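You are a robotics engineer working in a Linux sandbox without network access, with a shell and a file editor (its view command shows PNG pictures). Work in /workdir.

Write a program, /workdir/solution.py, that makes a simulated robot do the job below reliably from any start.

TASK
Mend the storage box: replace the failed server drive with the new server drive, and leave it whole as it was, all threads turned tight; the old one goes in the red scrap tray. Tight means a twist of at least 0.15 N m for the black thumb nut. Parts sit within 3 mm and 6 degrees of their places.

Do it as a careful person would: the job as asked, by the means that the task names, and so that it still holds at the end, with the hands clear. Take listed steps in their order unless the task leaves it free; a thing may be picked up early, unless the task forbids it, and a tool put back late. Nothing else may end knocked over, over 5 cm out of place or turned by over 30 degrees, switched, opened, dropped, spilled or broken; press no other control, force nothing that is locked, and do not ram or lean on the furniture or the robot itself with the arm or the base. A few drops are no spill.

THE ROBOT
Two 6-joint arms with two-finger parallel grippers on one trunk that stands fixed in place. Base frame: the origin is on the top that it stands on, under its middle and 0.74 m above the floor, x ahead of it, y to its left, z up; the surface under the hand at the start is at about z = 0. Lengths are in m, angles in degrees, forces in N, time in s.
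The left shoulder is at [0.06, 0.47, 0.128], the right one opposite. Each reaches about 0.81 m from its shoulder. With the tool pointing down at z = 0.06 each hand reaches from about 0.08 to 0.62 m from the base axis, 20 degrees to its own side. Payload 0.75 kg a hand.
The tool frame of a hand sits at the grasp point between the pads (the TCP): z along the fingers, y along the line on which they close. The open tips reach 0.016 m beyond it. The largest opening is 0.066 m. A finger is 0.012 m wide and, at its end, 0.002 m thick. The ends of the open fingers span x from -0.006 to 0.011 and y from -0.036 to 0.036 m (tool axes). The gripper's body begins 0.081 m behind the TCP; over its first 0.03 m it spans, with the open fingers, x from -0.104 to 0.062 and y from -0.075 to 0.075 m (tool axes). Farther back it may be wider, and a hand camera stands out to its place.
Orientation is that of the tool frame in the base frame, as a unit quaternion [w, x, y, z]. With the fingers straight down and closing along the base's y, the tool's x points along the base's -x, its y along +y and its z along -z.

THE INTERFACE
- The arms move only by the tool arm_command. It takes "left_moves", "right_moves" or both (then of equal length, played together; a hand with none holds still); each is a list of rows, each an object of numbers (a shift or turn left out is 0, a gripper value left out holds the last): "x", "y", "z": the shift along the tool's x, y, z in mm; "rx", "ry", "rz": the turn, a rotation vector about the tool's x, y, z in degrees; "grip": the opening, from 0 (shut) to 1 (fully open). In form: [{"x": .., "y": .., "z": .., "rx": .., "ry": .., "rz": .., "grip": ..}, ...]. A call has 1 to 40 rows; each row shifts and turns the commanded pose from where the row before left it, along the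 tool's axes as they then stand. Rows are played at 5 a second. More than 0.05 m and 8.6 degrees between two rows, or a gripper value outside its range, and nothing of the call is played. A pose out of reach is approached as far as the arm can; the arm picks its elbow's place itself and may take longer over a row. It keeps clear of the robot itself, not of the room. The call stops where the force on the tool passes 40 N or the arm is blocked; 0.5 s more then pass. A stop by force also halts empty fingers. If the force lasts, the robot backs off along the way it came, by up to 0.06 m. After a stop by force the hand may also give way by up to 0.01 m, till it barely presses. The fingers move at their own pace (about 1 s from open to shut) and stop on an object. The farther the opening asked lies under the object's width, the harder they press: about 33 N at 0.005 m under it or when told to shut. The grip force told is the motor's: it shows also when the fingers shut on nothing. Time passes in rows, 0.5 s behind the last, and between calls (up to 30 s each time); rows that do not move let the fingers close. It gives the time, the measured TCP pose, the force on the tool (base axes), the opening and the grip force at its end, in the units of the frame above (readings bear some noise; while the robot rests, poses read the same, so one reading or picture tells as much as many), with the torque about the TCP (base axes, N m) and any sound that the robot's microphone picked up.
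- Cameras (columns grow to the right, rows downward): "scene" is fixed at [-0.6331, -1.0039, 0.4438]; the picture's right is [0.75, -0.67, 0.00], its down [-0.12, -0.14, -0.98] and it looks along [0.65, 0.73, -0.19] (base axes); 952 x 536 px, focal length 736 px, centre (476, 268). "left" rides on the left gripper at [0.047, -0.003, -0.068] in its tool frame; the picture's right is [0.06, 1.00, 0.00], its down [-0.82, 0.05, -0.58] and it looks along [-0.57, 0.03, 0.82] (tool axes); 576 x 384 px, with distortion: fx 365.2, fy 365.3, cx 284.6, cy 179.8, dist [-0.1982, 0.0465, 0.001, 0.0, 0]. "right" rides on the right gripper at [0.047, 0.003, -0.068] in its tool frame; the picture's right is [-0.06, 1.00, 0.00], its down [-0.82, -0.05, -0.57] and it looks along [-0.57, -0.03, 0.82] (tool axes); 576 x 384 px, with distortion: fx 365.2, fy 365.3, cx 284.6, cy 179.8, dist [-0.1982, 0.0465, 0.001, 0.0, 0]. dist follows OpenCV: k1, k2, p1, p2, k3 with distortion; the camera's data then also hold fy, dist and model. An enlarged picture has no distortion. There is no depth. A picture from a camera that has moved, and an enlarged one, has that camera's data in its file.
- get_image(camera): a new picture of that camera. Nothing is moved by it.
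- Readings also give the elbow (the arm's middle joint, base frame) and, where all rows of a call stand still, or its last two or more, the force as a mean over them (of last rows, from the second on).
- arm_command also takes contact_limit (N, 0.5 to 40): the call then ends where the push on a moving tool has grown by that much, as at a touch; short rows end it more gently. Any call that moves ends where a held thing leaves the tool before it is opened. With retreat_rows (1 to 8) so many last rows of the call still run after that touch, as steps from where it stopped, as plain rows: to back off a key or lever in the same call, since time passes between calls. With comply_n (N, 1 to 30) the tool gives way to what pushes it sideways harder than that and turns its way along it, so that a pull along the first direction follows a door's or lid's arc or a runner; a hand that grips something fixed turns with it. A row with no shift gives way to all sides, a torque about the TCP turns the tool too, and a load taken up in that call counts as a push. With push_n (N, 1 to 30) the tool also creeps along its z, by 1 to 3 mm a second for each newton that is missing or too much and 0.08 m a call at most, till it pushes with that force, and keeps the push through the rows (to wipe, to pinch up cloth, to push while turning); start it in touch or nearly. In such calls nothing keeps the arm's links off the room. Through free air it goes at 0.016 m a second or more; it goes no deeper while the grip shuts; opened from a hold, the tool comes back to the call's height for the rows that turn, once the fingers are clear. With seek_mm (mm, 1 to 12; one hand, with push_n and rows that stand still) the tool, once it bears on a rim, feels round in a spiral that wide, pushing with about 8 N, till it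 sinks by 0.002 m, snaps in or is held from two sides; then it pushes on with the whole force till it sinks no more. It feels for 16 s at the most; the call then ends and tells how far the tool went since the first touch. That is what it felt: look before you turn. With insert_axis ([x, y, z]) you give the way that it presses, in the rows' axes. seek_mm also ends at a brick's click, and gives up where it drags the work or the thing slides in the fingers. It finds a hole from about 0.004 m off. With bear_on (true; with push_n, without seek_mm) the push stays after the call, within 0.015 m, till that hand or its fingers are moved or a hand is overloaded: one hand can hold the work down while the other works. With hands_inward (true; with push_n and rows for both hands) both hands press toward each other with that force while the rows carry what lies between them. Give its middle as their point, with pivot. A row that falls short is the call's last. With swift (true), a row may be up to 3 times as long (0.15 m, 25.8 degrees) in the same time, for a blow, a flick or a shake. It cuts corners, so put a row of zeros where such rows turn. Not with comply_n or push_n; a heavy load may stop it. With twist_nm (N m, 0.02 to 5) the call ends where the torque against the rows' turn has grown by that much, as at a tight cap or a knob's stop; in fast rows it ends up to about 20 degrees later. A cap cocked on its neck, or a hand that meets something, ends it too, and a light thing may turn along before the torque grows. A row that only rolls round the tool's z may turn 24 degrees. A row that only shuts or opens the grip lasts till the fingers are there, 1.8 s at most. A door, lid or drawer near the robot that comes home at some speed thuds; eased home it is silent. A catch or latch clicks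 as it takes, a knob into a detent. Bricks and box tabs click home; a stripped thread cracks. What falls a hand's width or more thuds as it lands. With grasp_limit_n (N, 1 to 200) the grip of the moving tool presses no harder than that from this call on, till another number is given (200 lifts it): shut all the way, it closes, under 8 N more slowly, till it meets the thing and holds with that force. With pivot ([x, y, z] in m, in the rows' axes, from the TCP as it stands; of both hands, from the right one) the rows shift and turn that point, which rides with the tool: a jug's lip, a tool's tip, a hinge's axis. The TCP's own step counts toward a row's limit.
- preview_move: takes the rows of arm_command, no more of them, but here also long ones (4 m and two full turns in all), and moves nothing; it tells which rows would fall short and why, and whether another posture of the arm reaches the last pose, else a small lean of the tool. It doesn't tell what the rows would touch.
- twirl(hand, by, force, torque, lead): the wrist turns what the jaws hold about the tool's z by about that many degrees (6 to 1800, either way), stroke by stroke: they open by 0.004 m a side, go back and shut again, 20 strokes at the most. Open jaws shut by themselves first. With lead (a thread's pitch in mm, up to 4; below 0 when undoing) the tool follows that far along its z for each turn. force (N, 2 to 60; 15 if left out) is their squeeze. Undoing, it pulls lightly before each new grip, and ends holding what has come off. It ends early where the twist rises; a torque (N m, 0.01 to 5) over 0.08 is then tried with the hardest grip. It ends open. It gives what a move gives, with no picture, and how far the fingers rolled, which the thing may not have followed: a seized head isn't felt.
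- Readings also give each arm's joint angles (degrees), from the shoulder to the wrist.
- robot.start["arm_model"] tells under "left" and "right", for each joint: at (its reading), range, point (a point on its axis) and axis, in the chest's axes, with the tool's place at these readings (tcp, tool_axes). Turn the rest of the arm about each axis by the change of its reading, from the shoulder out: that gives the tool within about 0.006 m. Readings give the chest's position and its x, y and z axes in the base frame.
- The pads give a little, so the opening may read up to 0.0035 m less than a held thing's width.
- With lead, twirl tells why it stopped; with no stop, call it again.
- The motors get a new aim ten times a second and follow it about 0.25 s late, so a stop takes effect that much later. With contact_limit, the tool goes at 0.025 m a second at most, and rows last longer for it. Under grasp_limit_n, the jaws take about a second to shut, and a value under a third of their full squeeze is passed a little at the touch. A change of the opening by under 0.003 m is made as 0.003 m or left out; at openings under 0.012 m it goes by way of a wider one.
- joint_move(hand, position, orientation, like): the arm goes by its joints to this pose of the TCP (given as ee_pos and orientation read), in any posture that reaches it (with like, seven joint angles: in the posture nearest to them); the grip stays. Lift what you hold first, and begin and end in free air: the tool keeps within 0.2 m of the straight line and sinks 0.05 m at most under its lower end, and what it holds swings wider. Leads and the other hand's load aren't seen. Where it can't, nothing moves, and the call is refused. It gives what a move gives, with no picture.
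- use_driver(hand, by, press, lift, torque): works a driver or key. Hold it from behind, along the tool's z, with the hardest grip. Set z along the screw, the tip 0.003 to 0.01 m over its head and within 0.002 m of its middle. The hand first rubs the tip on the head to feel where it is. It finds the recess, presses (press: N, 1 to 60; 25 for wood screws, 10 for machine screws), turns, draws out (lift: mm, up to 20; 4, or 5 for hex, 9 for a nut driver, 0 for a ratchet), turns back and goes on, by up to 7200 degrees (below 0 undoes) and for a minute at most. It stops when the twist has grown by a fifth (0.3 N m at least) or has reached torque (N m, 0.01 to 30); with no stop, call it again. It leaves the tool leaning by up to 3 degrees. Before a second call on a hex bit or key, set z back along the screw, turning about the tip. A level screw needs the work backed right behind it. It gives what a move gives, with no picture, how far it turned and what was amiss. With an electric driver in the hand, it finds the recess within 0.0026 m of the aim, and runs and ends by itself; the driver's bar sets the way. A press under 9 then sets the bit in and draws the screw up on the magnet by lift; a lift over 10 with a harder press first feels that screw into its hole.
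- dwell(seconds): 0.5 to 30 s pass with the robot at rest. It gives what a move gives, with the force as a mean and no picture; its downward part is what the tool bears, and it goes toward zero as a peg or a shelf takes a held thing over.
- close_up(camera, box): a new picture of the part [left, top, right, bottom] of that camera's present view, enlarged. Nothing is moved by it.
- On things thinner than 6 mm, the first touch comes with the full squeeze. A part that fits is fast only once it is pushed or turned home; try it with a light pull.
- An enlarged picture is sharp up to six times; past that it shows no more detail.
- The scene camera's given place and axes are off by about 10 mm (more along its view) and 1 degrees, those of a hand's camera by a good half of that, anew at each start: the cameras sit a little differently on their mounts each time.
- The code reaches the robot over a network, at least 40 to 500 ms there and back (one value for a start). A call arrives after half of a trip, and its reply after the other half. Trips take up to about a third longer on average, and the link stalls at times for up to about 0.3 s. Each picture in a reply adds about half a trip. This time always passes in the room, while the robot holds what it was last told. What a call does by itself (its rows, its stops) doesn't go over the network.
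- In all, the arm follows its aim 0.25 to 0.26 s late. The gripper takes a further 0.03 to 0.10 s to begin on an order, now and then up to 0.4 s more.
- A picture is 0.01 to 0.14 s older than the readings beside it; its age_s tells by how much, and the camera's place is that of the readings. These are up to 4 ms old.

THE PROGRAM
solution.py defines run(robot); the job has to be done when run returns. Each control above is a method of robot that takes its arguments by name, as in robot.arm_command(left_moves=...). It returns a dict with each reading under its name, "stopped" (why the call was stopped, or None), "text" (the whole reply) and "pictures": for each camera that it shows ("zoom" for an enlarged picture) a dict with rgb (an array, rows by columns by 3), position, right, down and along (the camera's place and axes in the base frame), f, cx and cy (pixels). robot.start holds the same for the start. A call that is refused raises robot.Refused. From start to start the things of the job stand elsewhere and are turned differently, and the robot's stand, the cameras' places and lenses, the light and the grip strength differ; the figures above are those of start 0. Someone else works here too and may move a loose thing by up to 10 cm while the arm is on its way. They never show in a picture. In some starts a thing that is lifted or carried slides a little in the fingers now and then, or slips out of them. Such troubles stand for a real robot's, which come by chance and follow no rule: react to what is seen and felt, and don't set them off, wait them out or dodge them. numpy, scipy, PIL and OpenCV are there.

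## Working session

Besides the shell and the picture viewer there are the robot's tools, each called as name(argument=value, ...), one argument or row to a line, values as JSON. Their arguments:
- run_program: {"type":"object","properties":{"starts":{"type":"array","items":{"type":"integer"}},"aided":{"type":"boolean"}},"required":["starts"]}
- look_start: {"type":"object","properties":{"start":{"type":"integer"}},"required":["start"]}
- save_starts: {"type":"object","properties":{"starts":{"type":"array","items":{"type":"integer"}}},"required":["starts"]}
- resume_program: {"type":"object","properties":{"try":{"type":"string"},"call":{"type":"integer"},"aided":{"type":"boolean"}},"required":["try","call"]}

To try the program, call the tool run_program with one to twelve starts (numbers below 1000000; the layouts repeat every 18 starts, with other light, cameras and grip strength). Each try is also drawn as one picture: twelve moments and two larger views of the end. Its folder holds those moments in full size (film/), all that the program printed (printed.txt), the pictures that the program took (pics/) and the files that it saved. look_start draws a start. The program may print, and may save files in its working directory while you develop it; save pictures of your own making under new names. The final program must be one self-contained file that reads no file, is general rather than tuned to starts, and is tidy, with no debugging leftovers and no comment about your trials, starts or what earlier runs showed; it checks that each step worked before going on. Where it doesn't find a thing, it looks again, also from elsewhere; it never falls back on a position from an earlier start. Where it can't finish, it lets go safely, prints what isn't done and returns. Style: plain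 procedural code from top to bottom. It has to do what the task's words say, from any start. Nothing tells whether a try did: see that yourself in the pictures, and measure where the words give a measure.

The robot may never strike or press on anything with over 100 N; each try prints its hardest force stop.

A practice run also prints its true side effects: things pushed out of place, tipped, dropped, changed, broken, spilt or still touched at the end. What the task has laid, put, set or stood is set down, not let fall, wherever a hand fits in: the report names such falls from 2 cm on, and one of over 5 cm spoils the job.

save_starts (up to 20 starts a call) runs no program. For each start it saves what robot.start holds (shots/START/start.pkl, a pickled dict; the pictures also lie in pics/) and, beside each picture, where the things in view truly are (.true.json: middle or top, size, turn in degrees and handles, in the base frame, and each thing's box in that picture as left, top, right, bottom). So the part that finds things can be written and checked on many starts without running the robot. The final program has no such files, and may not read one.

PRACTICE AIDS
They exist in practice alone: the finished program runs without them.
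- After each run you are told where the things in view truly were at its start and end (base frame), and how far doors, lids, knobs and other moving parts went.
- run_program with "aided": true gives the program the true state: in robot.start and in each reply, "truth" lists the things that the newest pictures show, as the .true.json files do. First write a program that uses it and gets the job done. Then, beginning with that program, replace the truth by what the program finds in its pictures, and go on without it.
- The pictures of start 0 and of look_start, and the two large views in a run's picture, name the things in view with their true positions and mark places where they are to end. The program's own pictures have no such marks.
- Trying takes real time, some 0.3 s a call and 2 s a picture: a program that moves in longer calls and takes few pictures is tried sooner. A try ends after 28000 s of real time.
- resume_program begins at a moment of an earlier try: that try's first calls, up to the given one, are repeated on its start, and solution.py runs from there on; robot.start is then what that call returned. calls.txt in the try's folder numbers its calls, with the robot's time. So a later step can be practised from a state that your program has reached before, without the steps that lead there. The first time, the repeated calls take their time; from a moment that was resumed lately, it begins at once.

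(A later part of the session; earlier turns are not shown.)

```bash
cd /workdir/dev; sed -n 1,330p p8_skills.py
```

```text
# ---------------------------------------------------------------- looking

def survey(shift=0.0):
    """Take pictures all over the table from high above it."""
    pics = []
    for hand in SIDE:
        for k, (x, y) in enumerate(((0.26 - shift, 0.46), (0.38, 0.22 + shift), (0.16 + shift, 0.1))):
            for turn in (-135, -45, 45, 135)[::(-1)**k]:
                swing(hand, [upright(hand, [x, y * SIDE[hand], 0.32], turn + 600 * shift)], FULL_OPENING)
                pics.append(picture(hand))
        swing(hand, [rest_pose(hand)])
    return pics


def middle_of(name):
    """The middle of a part's upper half, and the distance from which it fits well into a picture."""
    corners = lattice(assembly(name), 1)
    low, high = corners.min(0), corners.max(0)
    distance = 0.16 + 0.4 * (high - low)[:2].max() + 0.12 * (name in S["fallen"])
    return apply(where(name), low + (high - low) * [0.5, 0.5, 0.75]), distance


def look_at(hand, name, earlier=(), faces=0):
    """A picture of a part from where the hand sees most of it, and from another side than the earlier pictures.

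    With faces, views along the part's x are preferred: they show the drives' labels.
    """
    if not riders(OTHER[hand]):
        park(OTHER[hand])
    target, distance = middle_of(name)
    sides = [unit(inv(pic["eye"])[:3, 3] - target) for pic in earlier if pic["hand"] == hand]

    def worth(T):
        side = unit((T @ S[hand]["mount"])[:3, 3] - target)
        new = min([0.8] + [np.linalg.norm(side - other) for other in sides])
        return (1 + edges_from(hand, T, name)) * new * (1 + faces * (side @ where(name)[:3, 0])**2)

    poses = viewpoints(hand, target, distance, (-15, 5, 25))
    if not poses:
        return []
    travel(hand, max(poses, key=worth), FULL_OPENING)
    return [picture(hand)]


def nearer_hands(name):
    return sorted(SIDE, key=lambda hand: np.linalg.norm(where(name)[:3, 3] - shoulder(hand)))


def locate(name, hand=None):
    """Find a part where it was last seen, else round about there, else anywhere on the table."""
    hand = hand or nearer_hands(name)[0]
    seated = S["parts"][name]["owner"] == "chassis"
    name = "chassis" if seated else name
    loosen(name, [3, 3, 0.2, 0.1, 0.1, 2])
    pics, feet = [], (0, 0.004) if "drive" in name else (0,)
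    for looker in (hand, hand, OTHER[hand]):
        new = look_at(looker, name, pics)
        pics += new
        if new and (see(new[0], name, 0.72) or len(pics) > 1 and identify(name, pics, feet)):
            return
    for looker in SIDE:
        park(looker)
    if not identify(name, pics + survey(), feet):
        if name in GRIP:
            S["fallen"][name] = GRIP[name]["width"]
        raise Trouble("the %s can't be found" % name)


def find_label(pics):
    """Tell which of the new drive's broad faces bears the label."""
    for hand in nearer_hands("new drive") * 2:
        label = dark_share("new drive", -1, pics) - dark_share("new drive", 1, pics)
        if abs(label) > 0.25:
            break
        pics = pics + look_at(hand, "new drive", pics, 20)
    put("new drive", where("new drive") @ flat(0, 0, 180 * (label < 0)), [3, 3, 0.5, 0.5, 0.5, 2])


def inspect(name):
    """Pictures of a fallen part from four sides, as they are and, if it is small in them, enlarged."""
    pics, close, place = [], [], apply(where(name), centre_of(name))
    for hand in np.repeat(nearer_hands(name), 4):
        for pic in look_at(hand, name, pics) if len(pics) < 4 else ():
            middle = np.clip(project(pic, apply(pic["eye"], place)), 60, np.array(pic["rgb"].shape[1::-1]) - 60)
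            pics.append(pic)
            close.append(picture(hand, np.r_[middle - 60, middle + 60]) if name in NUTS else pic)
    for landmark in ("chassis", "tray"):
        loosen(landmark, [2, 2, 0, 0, 0, 1])
        review(pics, landmark)
    review(pics + close)
    return pics, close


def changes_on_table(name):
    """Look all over the table again, for what may be the part and wasn't there at first."""
    for hand in SIDE:
        park(hand)
    loosen("chassis", [3, 3, 0, 0, 0, 2])
    pics = survey()
    review(pics, "chassis")
    return [evidence(pic, name, before) for pic, before in zip(pics, S["survey"])]


def find_fallen(name):
    """Find a fallen part in whatever pose: where it was let go, else round about there, else anywhere on the table."""
    spots, views = np.vstack([level(z, 0.01).reshape(-1, 3) for z in np.arange(0.008, 0.22, 0.016)]), []
    for attempt in range(8):
        place, (pics, close) = apply(where(name), centre_of(name)), inspect(name)
        away = np.linalg.norm((spots - place)[:, :2], axis=1)
        poses = likely_poses(name, [evidence(pic, name) for pic in close] + views * (name not in NUTS), spots[away < 0.05])
        if poses and choose_pose(name, close, poses):
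            if np.linalg.norm(apply(where(name), centre_of(name)) - place) < 0.06:
                return
            continue
        views += [evidence(pic, name) for pic in pics] + (changes_on_table(name) if attempt == 1 else [])
        views = [played_down(view, place, 0.04 * bool(attempt)) for view in views]
        for pose, _ in likely_poses(name, views, spots[away < (2 if attempt else 0.25)])[:1]:
            put(name, pose, FIXED)
    raise Trouble("the fallen %s can't be found" % name)


def watch(hand, name, axis):
    """Bring the other hand to where it sees both the box and the part held over it, looking along an axis of the box."""
    other, target = OTHER[hand], apply(where("chassis"), [0, 0, 0.14])

    def worth(T):
        across = abs(unit((T @ S[other]["mount"])[:3, 3] - target) @ where("chassis")[:3, axis])
        return edges_from(other, T, name) * edges_from(other, T, "chassis")**0.5 * (0.1 + across**2)

    poses = viewpoints(other, target, 0.27, (10, 25, 40, 55))
    if poses:
        travel(other, max(poses, key=worth), FULL_OPENING)
    return [hand] + [other] * bool(poses)


def check_hold(name, hands):
    """Measure anew how a part sits in the fingers; the cameras of these hands look at it, and at the box if it is near."""
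    hand = S["parts"][name]["owner"]
    pics = [picture(looker) for looker in hands]
    near = np.linalg.norm(where(name)[:2, 3] - where("chassis")[:2, 3]) < 0.12
    before = best = (-1, S["x"], S["P"])
    for slip, trust in ((0.7, 1), (4, 0.96)):
        S["x"], S["P"] = before[1].copy(), before[2].copy()
        give(name, slip * np.array([1, 0.1, 1, 0.15, 1.5, 0.15]))  # it slides and turns in the plane of the pads
        matched = trust * sum(found["count"] for found in [see(pic, name, 0.6) for pic in pics] if found)
        if matched > best[0]:
            best = (matched, S["x"], S["P"])
    S["x"], S["P"] = best[1:]
    loosen("chassis", [0.4, 0.4, 0, 0, 0, 0.15])
    for pic in pics if near else ():
        see(pic, "chassis", 0.6)


# ---------------------------------------------------------------- taking and setting down

def carrying(name, pose):
    """The tool pose that puts a held part at a pose."""
    return pose @ inv(S["parts"][name]["pose"] @ nudge(value(name)))


def glance(hand, name, least):
    """Tell whether a part shows right under the hand, and refine its place."""
    pic, seated = picture(hand), S["parts"][name]["owner"] == "chassis"
    give("chassis" if seated else name, [1, 1, 0, 0, 0, 0.5], where("chassis" if seated else name)[:3, 3])
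    return any([seated and see(pic, "chassis"), see(pic, name, least)])


def reach_for(hand, name, hold):
    """Bring the open fingers round a part, looking on the way; close by, the hand's shadow hides some of its edges."""
    def grasp(height=0.0):
        return backed(name, where(name) @ hold, height)

    park(OTHER[hand])
    travel(hand, grasp(0.04) if name in S["fallen"] else lifted(hand, grasp(), grasp()[2, 3] + 0.05), opening_for(name))
    for height, least in ((0.022, 0.55), (0, 0.48), (None, 0.4)):
        if not glance(hand, name, least) and name not in S["fallen"]:
            raise Trouble("the %s isn't where it was" % name)
        if height is not None:
            line(hand, grasp(height), 8)
            settle(hand, lambda: grasp(height), [1, 1, 2 if height else 1, 0.7, 0.7, 1], tries=5)


def close_on(hand, name):
    set_grip(hand, 0)
    if not holding(hand, name):
        set_grip(hand, opening_for(name))
        raise Trouble("the fingers didn't close on the " + name)


def pull(hand, name, start, forces):
    """Pull a part straight up from the tool pose start, harder and harder; tells whether it came along."""
    q = readings_for(hand, start)
    for force in forces:
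        S["heard"], free_rise = "", gap(forward(hand, q + leaning_on(hand, [0, 0, force])), forward(hand, q))[2]
        stopped, rise = bear(hand, q, force), gap(where(hand), start)[2]
        trace('pull', force, gap(where(hand), start), 'of %.0f' % free_rise, S["reply"][hand + "_contact_force"], S[hand]["width"])
        if not holding(hand, name):
            return False
        if S["heard"] or rise > 0.6 * free_rise:
            bear(hand, readings_for(hand, raised(start, rise / 1000)), 0)
            return True
        if stopped:
            break
    bear(hand, q, 0)
    return False


def hold_down(hand, T):
    """Lean on the box with the shut fingertips, at the tool pose T in the box's frame."""
    for k in range(3):
        (line if k else travel)(hand, run_up(where("chassis") @ T)[k], opening=0)
        see(picture(hand), "chassis", 0.6)
    settle(hand, lambda: run_up(where("chassis") @ T)[-1], [1.5, 1.5, 4, 2, 2, 2], tries=4)
    line(hand, raised(where("chassis") @ T, -0.004), 3, free=False, contact_limit=6)
    bear(hand, S[hand]["q"], -30)
    trace('held down', offset(where("chassis") @ T, where(hand)), S["reply"][hand + "_contact_force"])


def unplug(hand, name):
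    """Pull a drive off its plug; if that takes more than the box weighs, the other hand holds the box down."""
    start, held, other = where(hand), inv(where(hand)) @ where(name), OTHER[hand]
    free = pull(hand, name, start, (10, 14, 18))
    T = None if free or not holding(hand, name) else pressing_pose(other)
    if T is not None:
        hold_down(other, inv(where("chassis")) @ T)
        free = pull(hand, name, start, (24, 29, 34, 39, 44))
        bear(other, S[other]["q"], 0)
        for pose in run_up(T)[::-2]:
            line(other, pose, 10, free=False)
    if not free:
        S["barred"] = [(hand, name, "chassis")] * (T is None and holding(hand, name))
        set_grip(hand, GRIP[name]["opening"])
        line(hand, raised(where(hand), 0.04), 8)
        raise Trouble("the %s doesn't come free" % name)
    put(name, held, [1, 0.3, 1, 0.4, 1, 0.4], hand)
    park(other)


def pick(hand, name, hold):
    """Take a part and lift it clear of where it was."""
    seated = S["parts"][name]["owner"] == "chassis"
    reach_for(hand, name, hold)
    close_on(hand, name)
    start = where(hand)
    if seated and "drive" in name:
        unplug(hand, name)
    else:
        hand_to(name, hand, [0.4, 0.4, 0.4, 0.4, 0.4, 0.4])
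    line(hand, raised(start, GRIP[name]["lift"] if seated else 0.04), 5)
    check_hold(name, [hand])


def unhook(hand, name):
    """Open the fingers by stages; a pad that has caught on the handle and drags it along is scraped off lengthwise."""
    for opening, force in ((0.03, 12), (0.042, 15), (0.054, 18), (0.066, 20)):
        before = where(name)
        set_grip(hand, opening)
        loosen(name, [1, 5, 0.5, 0.5, 0.5, 1])
        dragged = not see(picture(hand), name, 0.6) or abs(offset(before, where(name), [0, 0, 0.1])[1]) > 3.5
        trace('unhook', offset(before, where(name), [0, 0, 0.1]))
        if not dragged:
            return
        T, shifts = where(hand), np.outer(np.sin(np.linspace(0, 2 * np.pi, 13)), 0.014 * before[:3, 0])
        path = [readings_for(hand, frame(shift) @ T) + leaning_on(hand, [0, 0, -force]) for shift in shifts]
        play(hand, path + [readings_for(hand, T)], free=False)
        loosen(name, [8, 3, 0.5, 0.5, 0.5, 2])
        see(picture(hand), name, 0.6)


def let_go(hand, name, owner=None):
    """Open the fingers and draw them straight up off a part."""
    hand_to(name, owner, [0.7, 0.7, 1, 0.5, 0.5, 0.5])
    if name == "hood" and name not in S["fallen"]:
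        unhook(hand, name)
    set_grip(hand, max(opening_for(name), S[hand]["width"]))
    T = where(hand)
    line(hand, backed(name, T, 0.04) if name in S["fallen"] else lifted(hand, T, T[2, 3] + 0.045), 8)


def tip_down(hand, name):
    """Lower a part that leans on one end, in an arc about that end; it turns between the pads as the tool comes upright."""
    T, corners = where(hand) @ frame([0, 0, PAD]), apply(where(name), corners_of(name))
    foot, turn, back = corners[corners[:, 2].argmin()], tipping(where(name)[:3, 2]), tipping(-T[:3, 2])
    path = [frame(apply(nudge(np.r_[ORIGIN, share * turn], foot), T[:3, 3]), rot(0.7 * share * back) @ T[:3, :3])
            for share in np.linspace(0, 0.95, 25)]
    put(name, inv(path[-1] @ frame([0, 0, -PAD])) @ nudge(np.r_[ORIGIN, 0.95 * turn], foot) @ where(name), SEATED, hand)
    play(hand, [readings_for(hand, pose @ frame([0, 0, -PAD])) for pose in path], free=False, contact_limit=15)


def set_down(hand, name, pose):
    travel(hand, carrying(name, raised(pose, 0.04)))
    check_hold(name, [hand])
    line(hand, carrying(name, raised(pose, 0.008)), 8)
    settle(hand, lambda: carrying(name, raised(pose, 0.008)), [3, 3, 1.5, 0.8, 0.8, 3], tries=4)
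    line(hand, carrying(name, raised(pose, -0.0015)), 3, free=False, contact_limit=12)
    if pose[2, 2] > 0 and abs(pose[2, 0]) > 0.2 and name in ON_RODS:
        tip_down(hand, name)
    let_go(hand, name)
    if name not in S["fallen"]:
        put(name, flat(*where(name)[:2, 3], heading(where(name)), pose[2, 3]), [1.5, 1.5, 0.5, 0.2, 0.2, 1])
        if not see(picture(hand), name, 0.6):
            locate(name, hand)


def lay_aside(hand, name, goals=()):
    set_down(hand, name, free_spot(hand, name, goals))


def fetch(name, goals):
    """Take a part with a hand that reaches one of the goals(), if need be by way of the table; gives hand and goal."""
    for _ in range(2):
        choice = choose_grasp(name, where(name), goals())
        locate(name, choice and choice[0])
        choice = choose_grasp(name, where(name), goals())
        if choice:
            pick(choice[0], name, choice[1])
            return choice[0], choice[2]
        choice = choose_grasp(name, where(name))
        if not choice:
            break
        pick(choice[0], name, choice[1])
        lay_aside(choice[0], name, goals())
    raise Trouble("the %s is out of reach" % name)


def drag(hand, name, T, way):
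    """Press on a part with the shut fingertips, at the tool pose T, and draw it along a way."""
    park(OTHER[hand])
```

```bash
cd /workdir/dev; sed -n 331,650p p8_skills.py
```

```text
    hold = inv(where(name)) @ T
    travel(hand, backed(name, T, 0.04), 0)
    glance(hand, name, 0.5)
    line(hand, backed(name, where(name) @ hold, 0.006), 8)
    settle(hand, lambda: raised(where(name) @ hold, 0.005), [1, 1, 2, 2, 2, 2], tries=5)
    path = [frame(share * way) @ where(name) @ hold for share in np.r_[0, 0, np.linspace(0, 1, 20)]]
    play(hand, [readings_for(hand, pose) + leaning_on(hand, [0, 0, -5]) for pose in path], free=False)
    trace('dragged', gap(where(hand), path[-1]), S["reply"][hand + "_contact_force"])
    line(hand, backed(name, path[-1], 0.04), 8, free=False)
    put(name, frame(way) @ where(name), FIXED)


def recover(name):
    """Find a fallen part and move it, by stages if need be, till it stands upright on the bare table or lies in its place."""
    for _ in range(6):
        find_fallen(name)
        pose = where(name)
        stands = pose[2, 2] > 0.98
        roomy = under(distances(terrain(0, [name]) > 0), apply(pose, corners_of(name))).min() > 0.015
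        if alike(name, pose, seat_of(name)) and abs(off_seat(name)[2]) < 3:
            return hand_to(name, "chassis", FIXED)
        if stands and roomy or name == "old drive" and in_tray(name, pose):
            return
        pinch = choose_pinch(name)
        push = not pinch and not roomy and choose_drag(name)
        if pinch:
            hand, hold, S["fallen"][name] = pinch
            pick(hand, name, hold)
            lay_aside(hand, name)
        elif push:
            drag(push[0], name, *push[1:])
        elif stands:
            return
        else:
            raise Trouble("the fallen %s is out of reach" % name)
    raise Trouble("the fallen %s can't be set upright" % name)


def seat_of(name, height=0.0):
    return where("chassis") @ raised(S["seat"][name], height)


def off_seat(name):
    """How far a part lies from its seat."""
    return offset(seat_of(name), where(name))


def feel_about(hand, T, force, width):
    """Lean on what lies under the tool pose T and rub to and fro, so that a hole finds its rod."""
    out = unit((T[:3, 3] - shoulder(hand)) * [1, 1, 0])
    side, lean = np.cross([0, 0, 1], out), leaning_on(hand, [0, 0, -force])
    path = [readings_for(hand, T), readings_for(hand, T) + lean]
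    for k in range(1, 33):
        shift = min(1, k / 8) * np.sin(k * np.pi / 2) * out + np.interp(k, [0, 8, 24, 32], [0, 1, -1, 0]) * side
        path.append(readings_for(hand, frame(width * shift) @ T) + lean)
    play(hand, path, free=False)


# ---------------------------------------------------------------- the steps of the job

def take_off(name):
    """Lift the hood, the fan bridge or the clamp bar off the rods and lay it on the table."""
    if S["parts"][name]["owner"] != "chassis":
        return locate(name)
    hand, _ = fetch(name, tuple)
    lay_aside(hand, name)


def put_on(name):
    """Thread the clamp bar, the fan bridge or the hood onto the rods and let it down to its seat."""
    hand, _ = fetch(name, lambda: [seat_of(name)])
    tips, holes = ON_RODS[name], [[s * ROD, 0, 0.155 - S["seat"][name][2, 3] - ON_RODS[name]] for s in BOTH]

    def over(height):
        return carrying(name, seat_of(name, height))

    def sunk():
        return 0.155 - apply(inv(where("chassis")) @ where(name), holes)[:, 2].max()

    travel(hand, over(GRIP[name]["lift"]))
    lookers = watch(hand, name, 1)
    check_hold(name, lookers)
    settle(hand, lambda: over(GRIP[name]["lift"]), [2, 2, 5, 1, 1, 0.7], tries=4)
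    for attempt in range(6):
        line(hand, over(tips + 0.005), 6, free=False)
        check_hold(name, lookers)
        settle(hand, lambda: over(tips + 0.003), [0.8, 0.8, 1.5, 0.6, 0.4, 0.3], tries=6)
        feel_about(hand, over(tips), 2.5 + 0.3 * attempt, 0.002 + 0.0004 * attempt)
        line(hand, over(tips - 0.003), 2, free=False)
        check_hold(name, lookers)
        if sunk() > 0.0015:
            break
    else:
        line(hand, over(GRIP[name]["lift"]), 6, free=False)
        park(OTHER[hand])
        raise Trouble("the %s doesn't go onto the rods" % name)
    line(hand, over(-0.001), 3, free=False, contact_limit=12)
    let_go(hand, name, "chassis")
    confirm_seat(name, lookers)


def looks_seated(name, pics):
    """Measure a part and the box, each by itself, and tell whether the part lies on its seat."""
    hand_to(name, None, [1, 1, 2, 1, 1, 0.5])
    loosen("chassis", [1, 1, 0, 0, 0, 0.4])
    seen = [(see(pic, "chassis"), see(pic, name, 0.6))[1] for pic in pics]
    hand_to(name, "chassis", FIXED)
    trace('seat', off_seat(name))
    return any(seen) and (np.abs(off_seat(name)) < [6, 6, 3, 2, 1.5, 3]).all()


def confirm_seat(name, lookers):
    """Check that a part has come all the way down, where rods or guides centre it; from then on it counts as seated."""
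    pics = [picture(looker) for looker in lookers]
    further = (looks_seated(name, look_at(hand, name, pics)) for hand in nearer_hands("chassis"))
    if not looks_seated(name, pics) and not any(further):
        raise Trouble("the %s isn't in its place" % name)
    absorb("chassis", name, ORIGIN, S["seat"][name], np.diag([1, 1, 1, 1, 1, 4.0]))
    put(name, S["seat"][name], SEATED, "chassis")


def grip_nut(hand, name, turn):
    """Turn the open fingers back round a nut, till the wrist stands at turn, centre them on it and shut them."""
    def grasp():
        return upright(hand, apply(where(name), [0, 0, GRIP[name]["height"]]), turn)

    set_grip(hand, 0.036)
    roll(hand, S[hand]["q"][5] * SIDE[hand] - readings_for(hand, grasp())[5] * SIDE[hand])
    glance(hand, name, 0.5)
    settle(hand, grasp, [0.8, 0.8, 1, 0.6, 0.6, 6], tries=5)
    close_on(hand, name)


def turn_nut(hand, name, turn, pause=0):
    torque = roll(hand, turn, pause)
    part = S["parts"][name]
    part["pose"] = raised(part["pose"], -PITCH * turn / 360)
    part["pose"][2, 3] = np.clip(part["pose"][2, 3], 0.151, 0.156)
    return torque


def comes_off(hand):
    """Pull lightly at a nut, again and again; one that its thread still holds is left as it was."""
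    start, q = where(hand), S[hand]["q"]
    for force in (2, 2, 3, 3, 3):
        rise = gap(where(hand), start)[2] / 1000
        play(hand, [readings_for(hand, raised(start, rise + 0.0015)) + leaning_on(hand, [0, 0, force])], free=False)
        trace('pull', force, gap(where(hand), start)[:3], S["reply"][hand + "_contact_force"])
        if gap(where(hand), start)[2] > 3.5:
            return True
    play(hand, [q], free=False)
    return False


def reach_for_nut(name, turn):
    """Bring a hand round a nut that is on its rod; gives that hand."""
    choice = choose_grasp(name, where(name))
    locate(name, choice and choice[0])
    choice = choose_grasp(name, where(name))
    if not choice:
        raise Trouble("the %s is out of reach" % name)
    grasp = upright(choice[0], apply(where(name), [0, 0, GRIP[name]["height"]]), turn)
    reach_for(choice[0], name, inv(where(name)) @ grasp)
    return choice[0]


def unscrew(name):
    """Undo a thumb nut and lay it on the table."""
    if S["parts"][name]["owner"] != "chassis":
        return locate(name)
    hand = reach_for_nut(name, -STROKE / 2)
    for _ in range(16):
        grip_nut(hand, name, -STROKE / 2)
        turn_nut(hand, name, -STROKE)
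        if S["parts"][name]["pose"][2, 3] > 0.1545 and holding(hand, name) and comes_off(hand):
            break
    else:
        raise Trouble("the %s doesn't come off" % name)
    put(name, inv(raised(downward(ORIGIN, 0), GRIP[name]["height"])), [1, 0.3, 1, 0.5, 0.5, 0], hand)
    line(hand, raised(where(hand), GRIP[name]["lift"]), 5)
    lay_aside(hand, name)


def start_nut(name):
    """Set a thumb nut on its rod and turn it till the thread holds it; gives the hand that is still on it."""
    hand, _ = fetch(name, lambda: [seat_of(name) @ flat(0, 0, yaw) for yaw in range(0, 360, 60)])

    def over(height):
        T = upright(hand, seat_of(name, 0.006 + height)[:3, 3], STROKE / 2)
        return frame(-T[:3, :3] @ (inv(where(hand)) @ where(name))[:3, 3]) @ T

    travel(hand, over(0.02))
    for attempt in range(5):
        check_hold(name, [hand])
        held = inv(where(hand)) @ where(name)
        if np.linalg.norm(held[:2, 3]) > 0.003 or held[2, 2] > -np.cos(np.radians(5)):
            raise Trouble("the %s sits askew in the fingers" % name)
        line(hand, over(0.004), 5)
        settle(hand, lambda: over(0.003), [0.6, 0.6, 1.5, 0.6, 0.6, 6], tries=6)
        line(hand, over(0), free=False)
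        play(hand, [readings_for(hand, over(-0.0005)) + leaning_on(hand, [0, 0, -3])], free=False)
        trace('nut down', off_seat(name), S["reply"][hand + "_contact_force"])
        if attempt:
            feel_about(hand, over(-0.0005), 3, 0.001 + 0.0005 * attempt)
        roll(hand, STROKE)
        if not comes_off(hand):
            put(name, raised(S["seat"][name], 0.0045), SEATED, "chassis")
            return hand
        line(hand, raised(where(hand), 0.012), 5)
        swing(hand, [over(0.015)])
    raise Trouble("the %s doesn't take the thread" % name)


def screw_on(name):
    """Put a thumb nut on its rod and turn it till the twist has risen enough over that of the free thread."""
    hand = reach_for_nut(name, STROKE / 2) if S["parts"][name]["owner"] == "chassis" else start_nut(name)
    running, enough, rises = S["running"].setdefault((hand, name), []), TIGHT, [0, 0]
    for _ in range(16):
        grip_nut(hand, name, STROKE / 2)
        turned, peak = 0, 0
        while turned < STROKE:
            step = 10 if max(rises[-4:]) > 0.07 else 100 if S["parts"][name]["pose"][2, 3] > 0.1522 else 30
            step = min(step, STROKE - turned)
            twist, turned = turn_nut(hand, name, step, 2), turned + step
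            running += [min(twist, 0.15)] * (len(running) < 12)
            rises.append(twist - np.median(running))
            peak = max(peak, rises[-1])
            trace('twist %s %d %d %.2f %.2f w %.4f' % (name, _, turned, twist, rises[-1], S[hand]["width"]))
            if sorted(rises)[-3] > enough:  # single readings are noisy
                set_grip(hand, GRIP[name]["opening"])
                line(hand, raised(where(hand), 0.04), 8)
                return confirm_seat(name, [hand])
            if S[hand]["width"] < 0.0207 or peak > max(0.15, rises[-1] + 0.12):  # the fingers slide: grip anew
                enough = max(enough - 0.015, 0.18)
                break
    raise Trouble("the %s doesn't get tight" % name)


def find_failed_drive():
    """Tell the bay of the drive with the red stripe, and which way the drives' labels face."""
    pics, stripe = [], [[0, y, 0.1] for y in np.linspace(-0.025, 0.025, 9)]
    for hand in nearer_hands("chassis") * 3:
        for pic in look_at(hand, "chassis", pics, 20 * bool(pics)):
            see(pic, "chassis")
            pics.append(dict(pic, eye=inv(where(hand + " camera"))))
        red = [count_colour(pics, apply(where(bay), stripe), "red")[1].sum() for bay in BAYS]
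        label = dark_share(BAYS[0], -1, pics) - dark_share(BAYS[-1], 1, pics)
        trace('red', red, 'label', label)
        if sorted(red)[-1] > 6 + 2 * sorted(red)[-2] and abs(label) > 0.25:
            break
    else:
        raise Trouble("the failed drive can't be told from the others")
    for bay in BAYS:
        S["seat"][bay] = SEAT[bay] @ flat(0, 0, 180 * (label < 0))
        put(bay, S["seat"][bay], SEATED, "chassis")
    bay = BAYS[int(np.argmax(red))]
    del S["parts"][bay]
    S["seat"]["old drive"] = S["seat"]["new drive"] = S["seat"][bay]
    put("old drive", S["seat"][bay], SEATED, "chassis")


def tray_spots():
    return [where("tray") @ flat(x, y, yaw, 0.004)
            for x, y in ((0, 0), (-0.02, -0.035), (-0.02, 0.035), (0.02, -0.035), (0.02, 0.035)) for yaw in range(0, 360, 45)]


def scrap_old_drive():
    """Pull the failed drive and stand it in the tray."""
    locate("tray")
    if in_tray("old drive", where("old drive")):
        return
    hand, spot = fetch("old drive", tray_spots)
    spot = inv(where("tray")) @ spot
    travel(hand, carrying("old drive", where("tray") @ raised(spot, 0.05)))
    if not see(picture(hand), "tray", 0.6):
        raise Trouble("the tray isn't where it was")
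    set_down(hand, "old drive", where("tray") @ spot)


def fit_new_drive():
    """Slide the new drive into the empty bay and press it home."""
    name = "new drive"
    hand, _ = fetch(name, lambda: [seat_of(name)])

    def over(height):
        return carrying(name, seat_of(name, height))

    travel(hand, over(GRIP[name]["lift"]))
    lookers = watch(hand, name, 0)
    heights = [GRIP[name]["lift"], 0.065]
    for attempt in range(5):
        for height in heights:
            line(hand, over(height), 8, free=False)
            check_hold(name, lookers)
            settle(hand, lambda: over(height), [1, 1, 4, 0.7, 0.7, 1], [0, 0, 0.1], tries=5)
        S["heard"] = ""
        line(hand, over(0.002), 5, free=False, contact_limit=12)
        if off_seat(name)[2] > 6:
            feel_about(hand, over(off_seat(name)[2] / 1000), 4, 0.003 + 0.0007 * attempt)
            line(hand, over(0.002), 5, free=False, contact_limit=12 + 2 * attempt)
        if off_seat(name)[2] < 6:
            break
        heights = [off_seat(name)[2] / 1000 + 0.006]
    else:
        line(hand, over(GRIP[name]["lift"]), 6, free=False)
        raise Trouble("the new drive doesn't go into its bay")
    for force in (12, 18, 24, 30, 35, 40, 45):
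        stopped = bear(hand, readings_for(hand, over(0)), -force)
        trace('push', force, off_seat(name), S["reply"][hand + "_contact_force"], S["heard"])
        if S["heard"] or stopped:
            break
    snapped = bool(S["heard"])
    bear(hand, readings_for(hand, over(0)), 0)
    let_go(hand, name, "chassis")
    confirm_seat(name, lookers)
    if not snapped:
        raise Trouble("the new drive hasn't snapped home")
```

```bash
cd /workdir/dev; cat t_case.py; cat devaid.py | sed -n 1,200p
```

```text
# choose_pose offline on saved close looks: t_case.py RUNPREFIX [name filter] [-v] [n ...]
import sys,glob,time
from core import *
import core
from viz import mosaic
def load_case(f):
    run=f.split('/')[-2]; name,eyes,poses,st,t=pickle.load(open(f,'rb')); pics=[loadpic(run,n) for n,_ in eyes]
    S.clear(); S.update(st); S['reply']=None; core.take_reply=lambda r:0
    for p,(n,e) in zip(pics,eyes): p['eye']=e
    return name,pics,t
def cases(prefix,key=''):
    for f in sorted(glob.glob('/workdir/runs/%s*/case*.pkl'%prefix)):
        name,eyes,poses,st,t=pickle.load(open(f,'rb'))
        tag=f.split('/')[-2][:3]+'_'+f.split('/')[-2][9:]+':'+f[-7:-4]+' '+name
        if any(k in tag for k in key.split(',')): yield f,tag,t and np.linalg.norm(st['parts'][name]['pose'][:3,3]+st['parts'][name]['pose'][:3,:3]@centre_of(name)-t['centre'])<0.06
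if __name__=='__main__':
    v='-v' in sys.argv; core.trace=lambda *a: v and a[0] in('guess','likely') and print('   ',*a); ims=[]
    for f,tag,there in cases(*sys.argv[1:3]):
        if not there and '-a' not in sys.argv: continue
        wide=[]
        if 'nut' not in tag and tag[4:10] not in ('82:589','83:457','85:417','85:380'):
            import t_surv; name,sp,_,_=t_surv.load_survey(f.split('/')[-2],int(f[-7:-4])); wide=[evidence(p,name,b) for p,b in zip(sp,S['survey'])]
        name,pics,t=load_case(f); t0=time.time()
        spots=np.vstack([level(z, 0.01).reshape(-1, 3) for z in np.arange(0.008, 0.22, 0.016)])
        near=np.linalg.norm((spots - apply(where(name), centre_of(name)))[:, :2], axis=1) < 0.05
        ok=core._choose_pose(name,pics,likely_poses(name,[evidence(p,name) for p in pics]+wide,spots[near])); T=where(name)
        print(tag,'ok' if ok else 'NO','' if there else 'absent','tilt %.0f/%s'%(np.degrees(np.arccos(np.clip(T[2,2],-1,1))),t and t['tilt']),t and (apply(T,centre_of(name))-t['centre'])*1000,'agree',np.round([100*agreement(p,name) for p in pics]).astype(int),'%.0fs'%(time.time()-t0),flush=True)
        for p in pics:
            p['fits']={}; note_joints(p['hand'],p['q']); see(p,name,0); im=overlay(p,1,0.6); ims.append(cv2.resize(im,(300,int(300*im.shape[0]/im.shape[1])),interpolation=cv2.INTER_AREA))
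        ims+=[ims[-1]*0]*(4-len(pics))
    if '-p' in sys.argv: mosaic(ims,4,sc=1,labels=['']*len(ims))
np.set_printoptions(precision=1,suppress=True,linewidth=200)
import traceback
DEV=dict(n=0,calls=0,truth={},base='',time=0,depth=0,live=False)
def trace(*a):
    if DEV['live']:
        with open('trace.txt','a') as f: print(' '*DEV['depth']+'',*a,file=f)
    else: print(*a)
class Spy:
    def __init__(s,r): s.r=r; s.start=r.start; s.Refused=r.Refused; note_truth(r.start); DEV['live']=True
    def __getattr__(s,k):
        f=getattr(s.r,k)
        def g(**kw):
            r=f(**kw); DEV['calls']+=1; note_truth(r)
            if 'time' in r:
                DEV['time']=r['time']
                extra=r['text'].split('chest axes')[1].split('\n',1)[1:]
                if r.get('stopped'): trace('[%d STOPPED] %s'%(DEV['calls'],r['stopped']))
                if extra and 'mean' not in extra[0][:40] and 'head pan' not in extra[0][:40] or extra and 'heard' in extra[0]: trace('[%d %s] %s'%(DEV['calls'],k,extra[0].replace('\n',' | ')[:330]))
            return r
        return g
def note_truth(r):
    if r.get('truth'): DEV['truth']=r['truth']
HEAVY=('robot','reply','heights','survey')
def state(full=False):
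    st={k:v for k,v in S.items() if k not in(('robot','reply','survey') if full else HEAVY)}
    for h in SIDE:
        if h in st and not full: st[h]={k:v for k,v in st[h].items() if k!='lens'}
        elif h in st and 'lens' in st[h]: st[h]=dict(st[h],lens={k:v for k,v in st[h]['lens'].items() if k not in('channels','colours','fits')})
    return copy.deepcopy(st)
def checkpoint(tag):
    take_reply(S['robot'].dwell(seconds=0.5))
    pickle.dump((state(True),dict(DEV)),open('ck_%d.pkl'%DEV['calls'],'wb')); trace('CHECKPOINT',tag,'call',DEV['calls'],'time',DEV['time'])
def restore(robot,run,call):
    st,dv=pickle.load(open('/workdir/runs/%s/ck_%d.pkl'%(run,call),'rb')); S.clear(); S.update(st); DEV.update(dv); DEV['n']=0; DEV['calls']=call; DEV['depth']=0
    if robot is not None: S['robot']=Spy(robot); take_reply(robot.start)
    else: DEV['live']=False
_picture=picture
def picture(hand,box=None):
    pic=_picture(hand,box); DEV['n']+=1; pic['n']=DEV['n']
    p={k:v for k,v in pic.items() if k not in('rgb','hidden','colours','channels')}; p['png']=cv2.imencode('.png',pic['rgb'])[1]
    pickle.dump((p,state(),DEV['truth']),open('pic%03d.pkl'%DEV['n'],'wb')); return pic
def loadpic(run,n,keep_state=False):
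    p,st,tr=pickle.load(open('/workdir/runs/%s/pic%03d.pkl'%(run,n),'rb')); p['rgb']=cv2.imdecode(p.pop('png'),1)
    if not keep_state: S.clear(); S.update(st); DEV['truth']=tr
    p['hidden']=finger_mask(p,inv(where(p['hand']+' camera'))@where(p['hand']),st[p['hand']]['width']); return p
_match=match
def match(*a):
    DEV['last']=f=_match(*a); return f
_measure=measure
def measure(pic,name,edges_at,centre,least,each=0):
    T=inv(where(pic['hand']+' camera'))@where(name); r=_measure(pic,name,edges_at,centre,least,each); f=DEV['last']
    if f is None: trace('pic',pic.get('n'),name,'no edges')
    else:
        trace('pic',pic.get('n'),pic['hand'][0],name,'%.2f n%d e%.2f'%(f['score'],f['count'],f['each way']),offset(T,f['pose'],centre),'' if r else 'REJECTED')
        pic.setdefault('fits',{})[name]=f
        if DEV['live']: cv2.imwrite('fit%03d.jpg'%pic['n'],overlay(pic)[:,:,::-1])
    return r
def overlay(pic,sc=1,g=1):
    im=cv2.resize((255*(pic['rgb']/255.)**g).astype(np.uint8),None,fx=sc,fy=sc,interpolation=cv2.INTER_CUBIC)
    for f in pic.get('fits',{}).values():
        for u,ok in zip(f['pixels'],f['good']):
            cv2.circle(im,tuple(int(a) for a in np.round(((u+.5)*sc-.5)*4)),3,(0,255,0) if ok else (255,0,255),-1,cv2.LINE_AA,2)
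    return im
def truth(name):
    return [t for t in DEV['truth'] if name in t['name'] and 'centre' in t]
def spread(name):
    k=S['block'][name]; return np.sqrt(S['P'][k,k])
def brief(a):
    if isinstance(a,np.ndarray) and a.shape==(4,4): return '(%.0f %.0f %.0f y%.0f t%.0f)'%(*a[:3,3]*1000,heading(a),np.degrees(np.arccos(min(1,abs(a[2,2])))))
    if isinstance(a,(str,bool,int,np.bool_)) or a is None: return str(a)
    if isinstance(a,float): return '%.4g'%a
    if isinstance(a,tuple) and len(a)<4: return ' '.join(map(brief,a))
    if isinstance(a,np.ndarray) and a.size<7: return str(a)
    return '.'
def logged(name,after=None):
    f=globals()[name]
    def g(*a,**k):
        if not DEV['live']: return f(*a,**k)
        if not after: trace('>',name,*map(brief,a),'#%d'%DEV['calls'])
        DEV['depth']+=1
        try: r=f(*a,**k)
        finally: DEV['depth']-=1
        if after: trace('=',name,*[brief(x) for x in a[:2]],'->',brief(r),after(*a),'#%d'%DEV['calls'])
        return r
    globals()[name]=g
def feel(h): return 'F%s w%.1f'%(np.array(S['reply'][h+'_contact_force']),S[h]['width']*1000)
for _n in 'locate pick unplug hold_down set_down fetch watch reach_for let_go confirm_seat identify survey free_hands start_nut'.split(): logged(_n)
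logged('travel',lambda h,T,*a:str(gap(where(h),T)[:3])+' '+feel(h))
logged('line',lambda h,T,*a:str(gap(where(h),T)[:3])+' '+feel(h))
logged('settle',lambda h,G,*a:str(gap(where(h),G())))
logged('feel_about',lambda h,T,*a:str(gap(where(h),T))+' '+feel(h))
logged('comes_off',lambda h:feel(h))
logged('close_on',lambda h,n:feel(h))
logged('choose_grasp',lambda *a:'')
logged('free_spot',lambda *a:'')
logged('check_hold',lambda n,*a:'off seat '+str(off_seat(n)) if n in S['seat'] else '')
def save_ck(): pickle.dump((state(True),dict(DEV)),open('ck_%d.pkl'%DEV['calls'],'wb'))
def wrap_step(k,title,step):
    def g(*args):
        trace('==== STEP',k,title,'#%d t%.0f'%(DEV['calls'],DEV['time'])); DEV['step']=k
        try: step(*args)
        except (Trouble,S['robot'].Refused) as e:
            print('step',k,'#%d'%DEV['calls'],end=' '); trace('TROUBLE',e); compare('trouble'); save_ck(); raise
        if title: compare('step'); save_ck(); trace('CHECKPOINT call',DEV['calls'])
    return g
STEPS=[(t,wrap_step(k,t,f),*a) for k,(t,f,*a) in enumerate(STEPS)]
job=run
def run_steps(first=0,last=99):
    for title,step,*args in STEPS[first:last]:
        if not attempt(step,*args): return print('gave up',title)

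TRUE={'chassis':('chassis',.0785),'hood':('hood',.056),'bridge':('bridge',.009),'bar':('clamp bar',.007),'tray':('tray',.0175),'old drive':('failed',.05),'new drive':('new server',.05),'left nut':('thumb',.0075),'right nut':('thumb',.0075)}
def compare(tag):
    r=S['robot'].get_image(camera='scene'); cv2.imwrite('scene%04d_%s.jpg'%(DEV['calls'],tag),r['pictures']['scene']['rgb'][:,:,::-1]); out=[]
    for n,(key,z) in TRUE.items():
        if n in S['parts'] and truth(key):
            c=apply(where(n),[0,0,z]); t=min(truth(key),key=lambda t:np.linalg.norm(t['centre']-c)); d=(c-t['centre'])*1000
            out.append('%s%s%s'%(n,np.round(d).astype(int),' TILT%d'%t['tilt'] if t['tilt']>3 else '')+(' at %s'%t['centre'] if np.abs(d).max()>14 else ''))
    trace('TRUTH',tag,' '.join(out))
def nuts_true(tag):
    S['robot'].get_image(camera='scene')
    print(tag,[(t['name'][-8:],t['centre'],t.get('turn'),t.get('yaw'),t['tilt']) for t in truth('thumb')+truth('hood')])
def exp_nuts(robot):
    begin(Spy(robot)); run_steps(0,2); nuts_true('start'); print(truth('thumb')[0])
    for n in NUTS: attempt(screw_on,n); nuts_true('tightened original '+n)
    for n in NUTS: attempt(unscrew,n)
    for n in NUTS[::-1]: attempt(screw_on,n); nuts_true('refitted '+n)
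    for n in NUTS:
        h=reach_for_nut(n,0); grip_nut(h,n,0); r=[]
        for k in range(14): r.append(round(float(turn_nut(h,n,-10,2)),2))
        print('undo',n,r); set_grip(h,0.04); line(h,raised(where(h),0.04),8); nuts_true('undone')
    free_hands()

# ---- injected drops (practice only): DEV['drop'] = rows of carrying left before the fingers let go
_command=command
def command(hand,rows,free=True,**o):
    if riders(hand) and DEV.get('drop') is not None and len(rows)>2 and DEV.get('dropname',riders(hand)[0]) in riders(hand):
        k=DEV['drop']; DEV['drop']-=len(rows)-2
        if DEV['drop']<0:
            DEV['drop']=None; rows=[dict(r) for r in rows[:k+3]]; rows[k]['grip']=min(1,(S[hand]['width']+0.012)/0.066)
            take_reply(S['robot'].arm_command(**{hand+'_moves':rows+[{'x':0}]*2})); n=riders(hand)[0]
            trace('INJECTED DROP',n,brief(where(n))); DEV['dropped']=brief(where(n)); rows=[{'grip':0}]; free=True; o={}
    return _command(hand,rows,free,**o)
def true_of(name):
    S['robot'].get_image(camera='scene'); c=truth(TRUE[name][0])
    for h in SIDE:
        S['robot'].get_image(camera=h); c=c+truth(TRUE[name][0])
    return min(c,key=lambda t:np.linalg.norm(np.array(t['centre'])[:2]-where(name)[:2,3])) if c else None
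def exp_drops(robot):
    import random; begin(Spy(robot)); run_steps(0,2); rnd=random.Random(int(1e4*abs(robot.start['left_ee_pos'][0]))); cases=[]
    for k,name,rows in ((2,'left nut',45),(3,'right nut',45),(4,'hood',60),(5,None,0),(6,'bridge',50),(7,'bar',50),(8,None,0),(9,'old drive',55),(10,'new drive',50)):
        if not name: run_steps(k,k+1); continue
        DEV['drop']=rnd.randrange(12,rows); DEV['dropname']=name; DEV['dropped']=None
        try: STEPS[k][1](*STEPS[k][2:])
        except (Trouble,robot.Refused) as e: print(e,end='; ')
        if not DEV['dropped']: print(name,'not dropped'); free_hands(); continue
        free_hands(); first=DEV['n']+1; survey(); t=true_of(name); print('from',DEV['dropped'],'->',t and (t['centre'],t['tilt']),'pics',first)
        cases.append((name,first,t)); pickle.dump(cases,open('cases.pkl','wb')); DEV['drop']=None
        if t is None: continue
        if np.linalg.norm(np.array(t['centre'])[:2]-where('chassis')[:2,3])<0.13 and t['centre'][2]>0.07: return
        S['heights']=stamp(S['heights'],[box(-500*max(t['size']),500*max(t['size']),-500*max(t['size']),500*max(t['size']),0,2000*t['centre'][2],'dark')],flat(*t['centre'][:2],0))
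        put(name,flat(9,9,0),FIXED)

def restore_pic(robot,run,call,n,calls):
    restore(robot,run,call); st=pickle.load(open('/workdir/runs/%s/pic%03d.pkl'%(run,n),'rb'))[1]
    for h in SIDE: st[h]['lens']=S[h]['lens']
    S.update(st); DEV['calls']=calls; take_reply(robot.start)

_choose_pose=choose_pose
def choose_pose(name,pics,poses):
    DEV['tries']=DEV.get('tries',0)+1; st=state(True); r=_choose_pose(name,pics,poses)
    if DEV['live']:
        c=apply(where(name),centre_of(name)); ts=truth(TRUE[name][0]); t=min(ts,key=lambda t:np.linalg.norm(t['centre']-c)) if ts else None
        pickle.dump((name,[(p['n'],p['eye']) for p in pics],poses,st,t),open('case%03d.pkl'%pics[0]['n'],'wb'))
        msg='[p%d %s t%.0f/%s e%s]'%(pics[0]['n'],'ok' if r else 'no',np.degrees(np.arccos(np.clip(where(name)[2,2],-1,1))),t and t['tilt'],t and '%.0f'%(1000*np.linalg.norm(t['centre']-c)))
        trace('FOUND',name,msg,t and t['centre']); print(msg,end=' ')
    return r
for _n in 'find_fallen recover tip_down'.split(): logged(_n)
logged('choose_pinch',lambda *a:''); logged('choose_drag',lambda *a:'')
def toss(name,rng,tilts=(50,110)):
    hand,_=fetch(name,tuple); spot=free_spot(hand,name); hold=inv(where(name))@where(hand)
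    for k in range(300):
        a=rng.uniform(0,7); R=rot([0,0,rng.uniform(0,360)])@rot(rng.uniform(*tilts)*np.array([np.cos(a),np.sin(a),0]))
        T=flat(*spot[:2,3],0)@resting(name,R)@hold; T=raised(T,max(0.03,0.03-headroom(T)))
        if margin(hand,T)>5 and margin(hand,raised(T,0.05))>3 and headroom(T,terrain(0.03,[name]))>0.01 and route(hand,T): break
    else: T=raised(spot,0.1)@hold
    travel(hand,T); take_reply(S['robot'].arm_command(**{hand+'_moves':[{'grip':1}]+[{'x':0}]*3}))
    try: command(hand,[{'grip':1}])
    except Trouble: pass
    line(hand,lifted(hand,where(hand),where(hand)[2,3]+0.05),free=False)
def exp_falls(robot,names,upto=9):
    begin(Spy(robot)); run_steps(0,upto); rng=np.random.default_rng(int(1e4*abs(robot.start['left_ee_pos'][0]))); lost=set()
    for name in names:
        if name in lost or name not in S['parts']: continue
        print(name,end=': '); trace('==== TOSS',name)
        try: toss(name,rng)
        except (Trouble,robot.Refused) as e: print('toss failed',e); attempt(free_hands); continue
        for k in range(2):
            try: free_hands(); name in S['fallen'] and (recover(name),S['fallen'].pop(name)); t=true_of(name); print('done',t and t['tilt']); break
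            except (Trouble,robot.Refused) as e: print('TROUBLE #%d p%d'%(DEV['calls'],DEV['n']),e,end='; '); trace('TROUBLE',e); compare('trouble'); save_ck()
```

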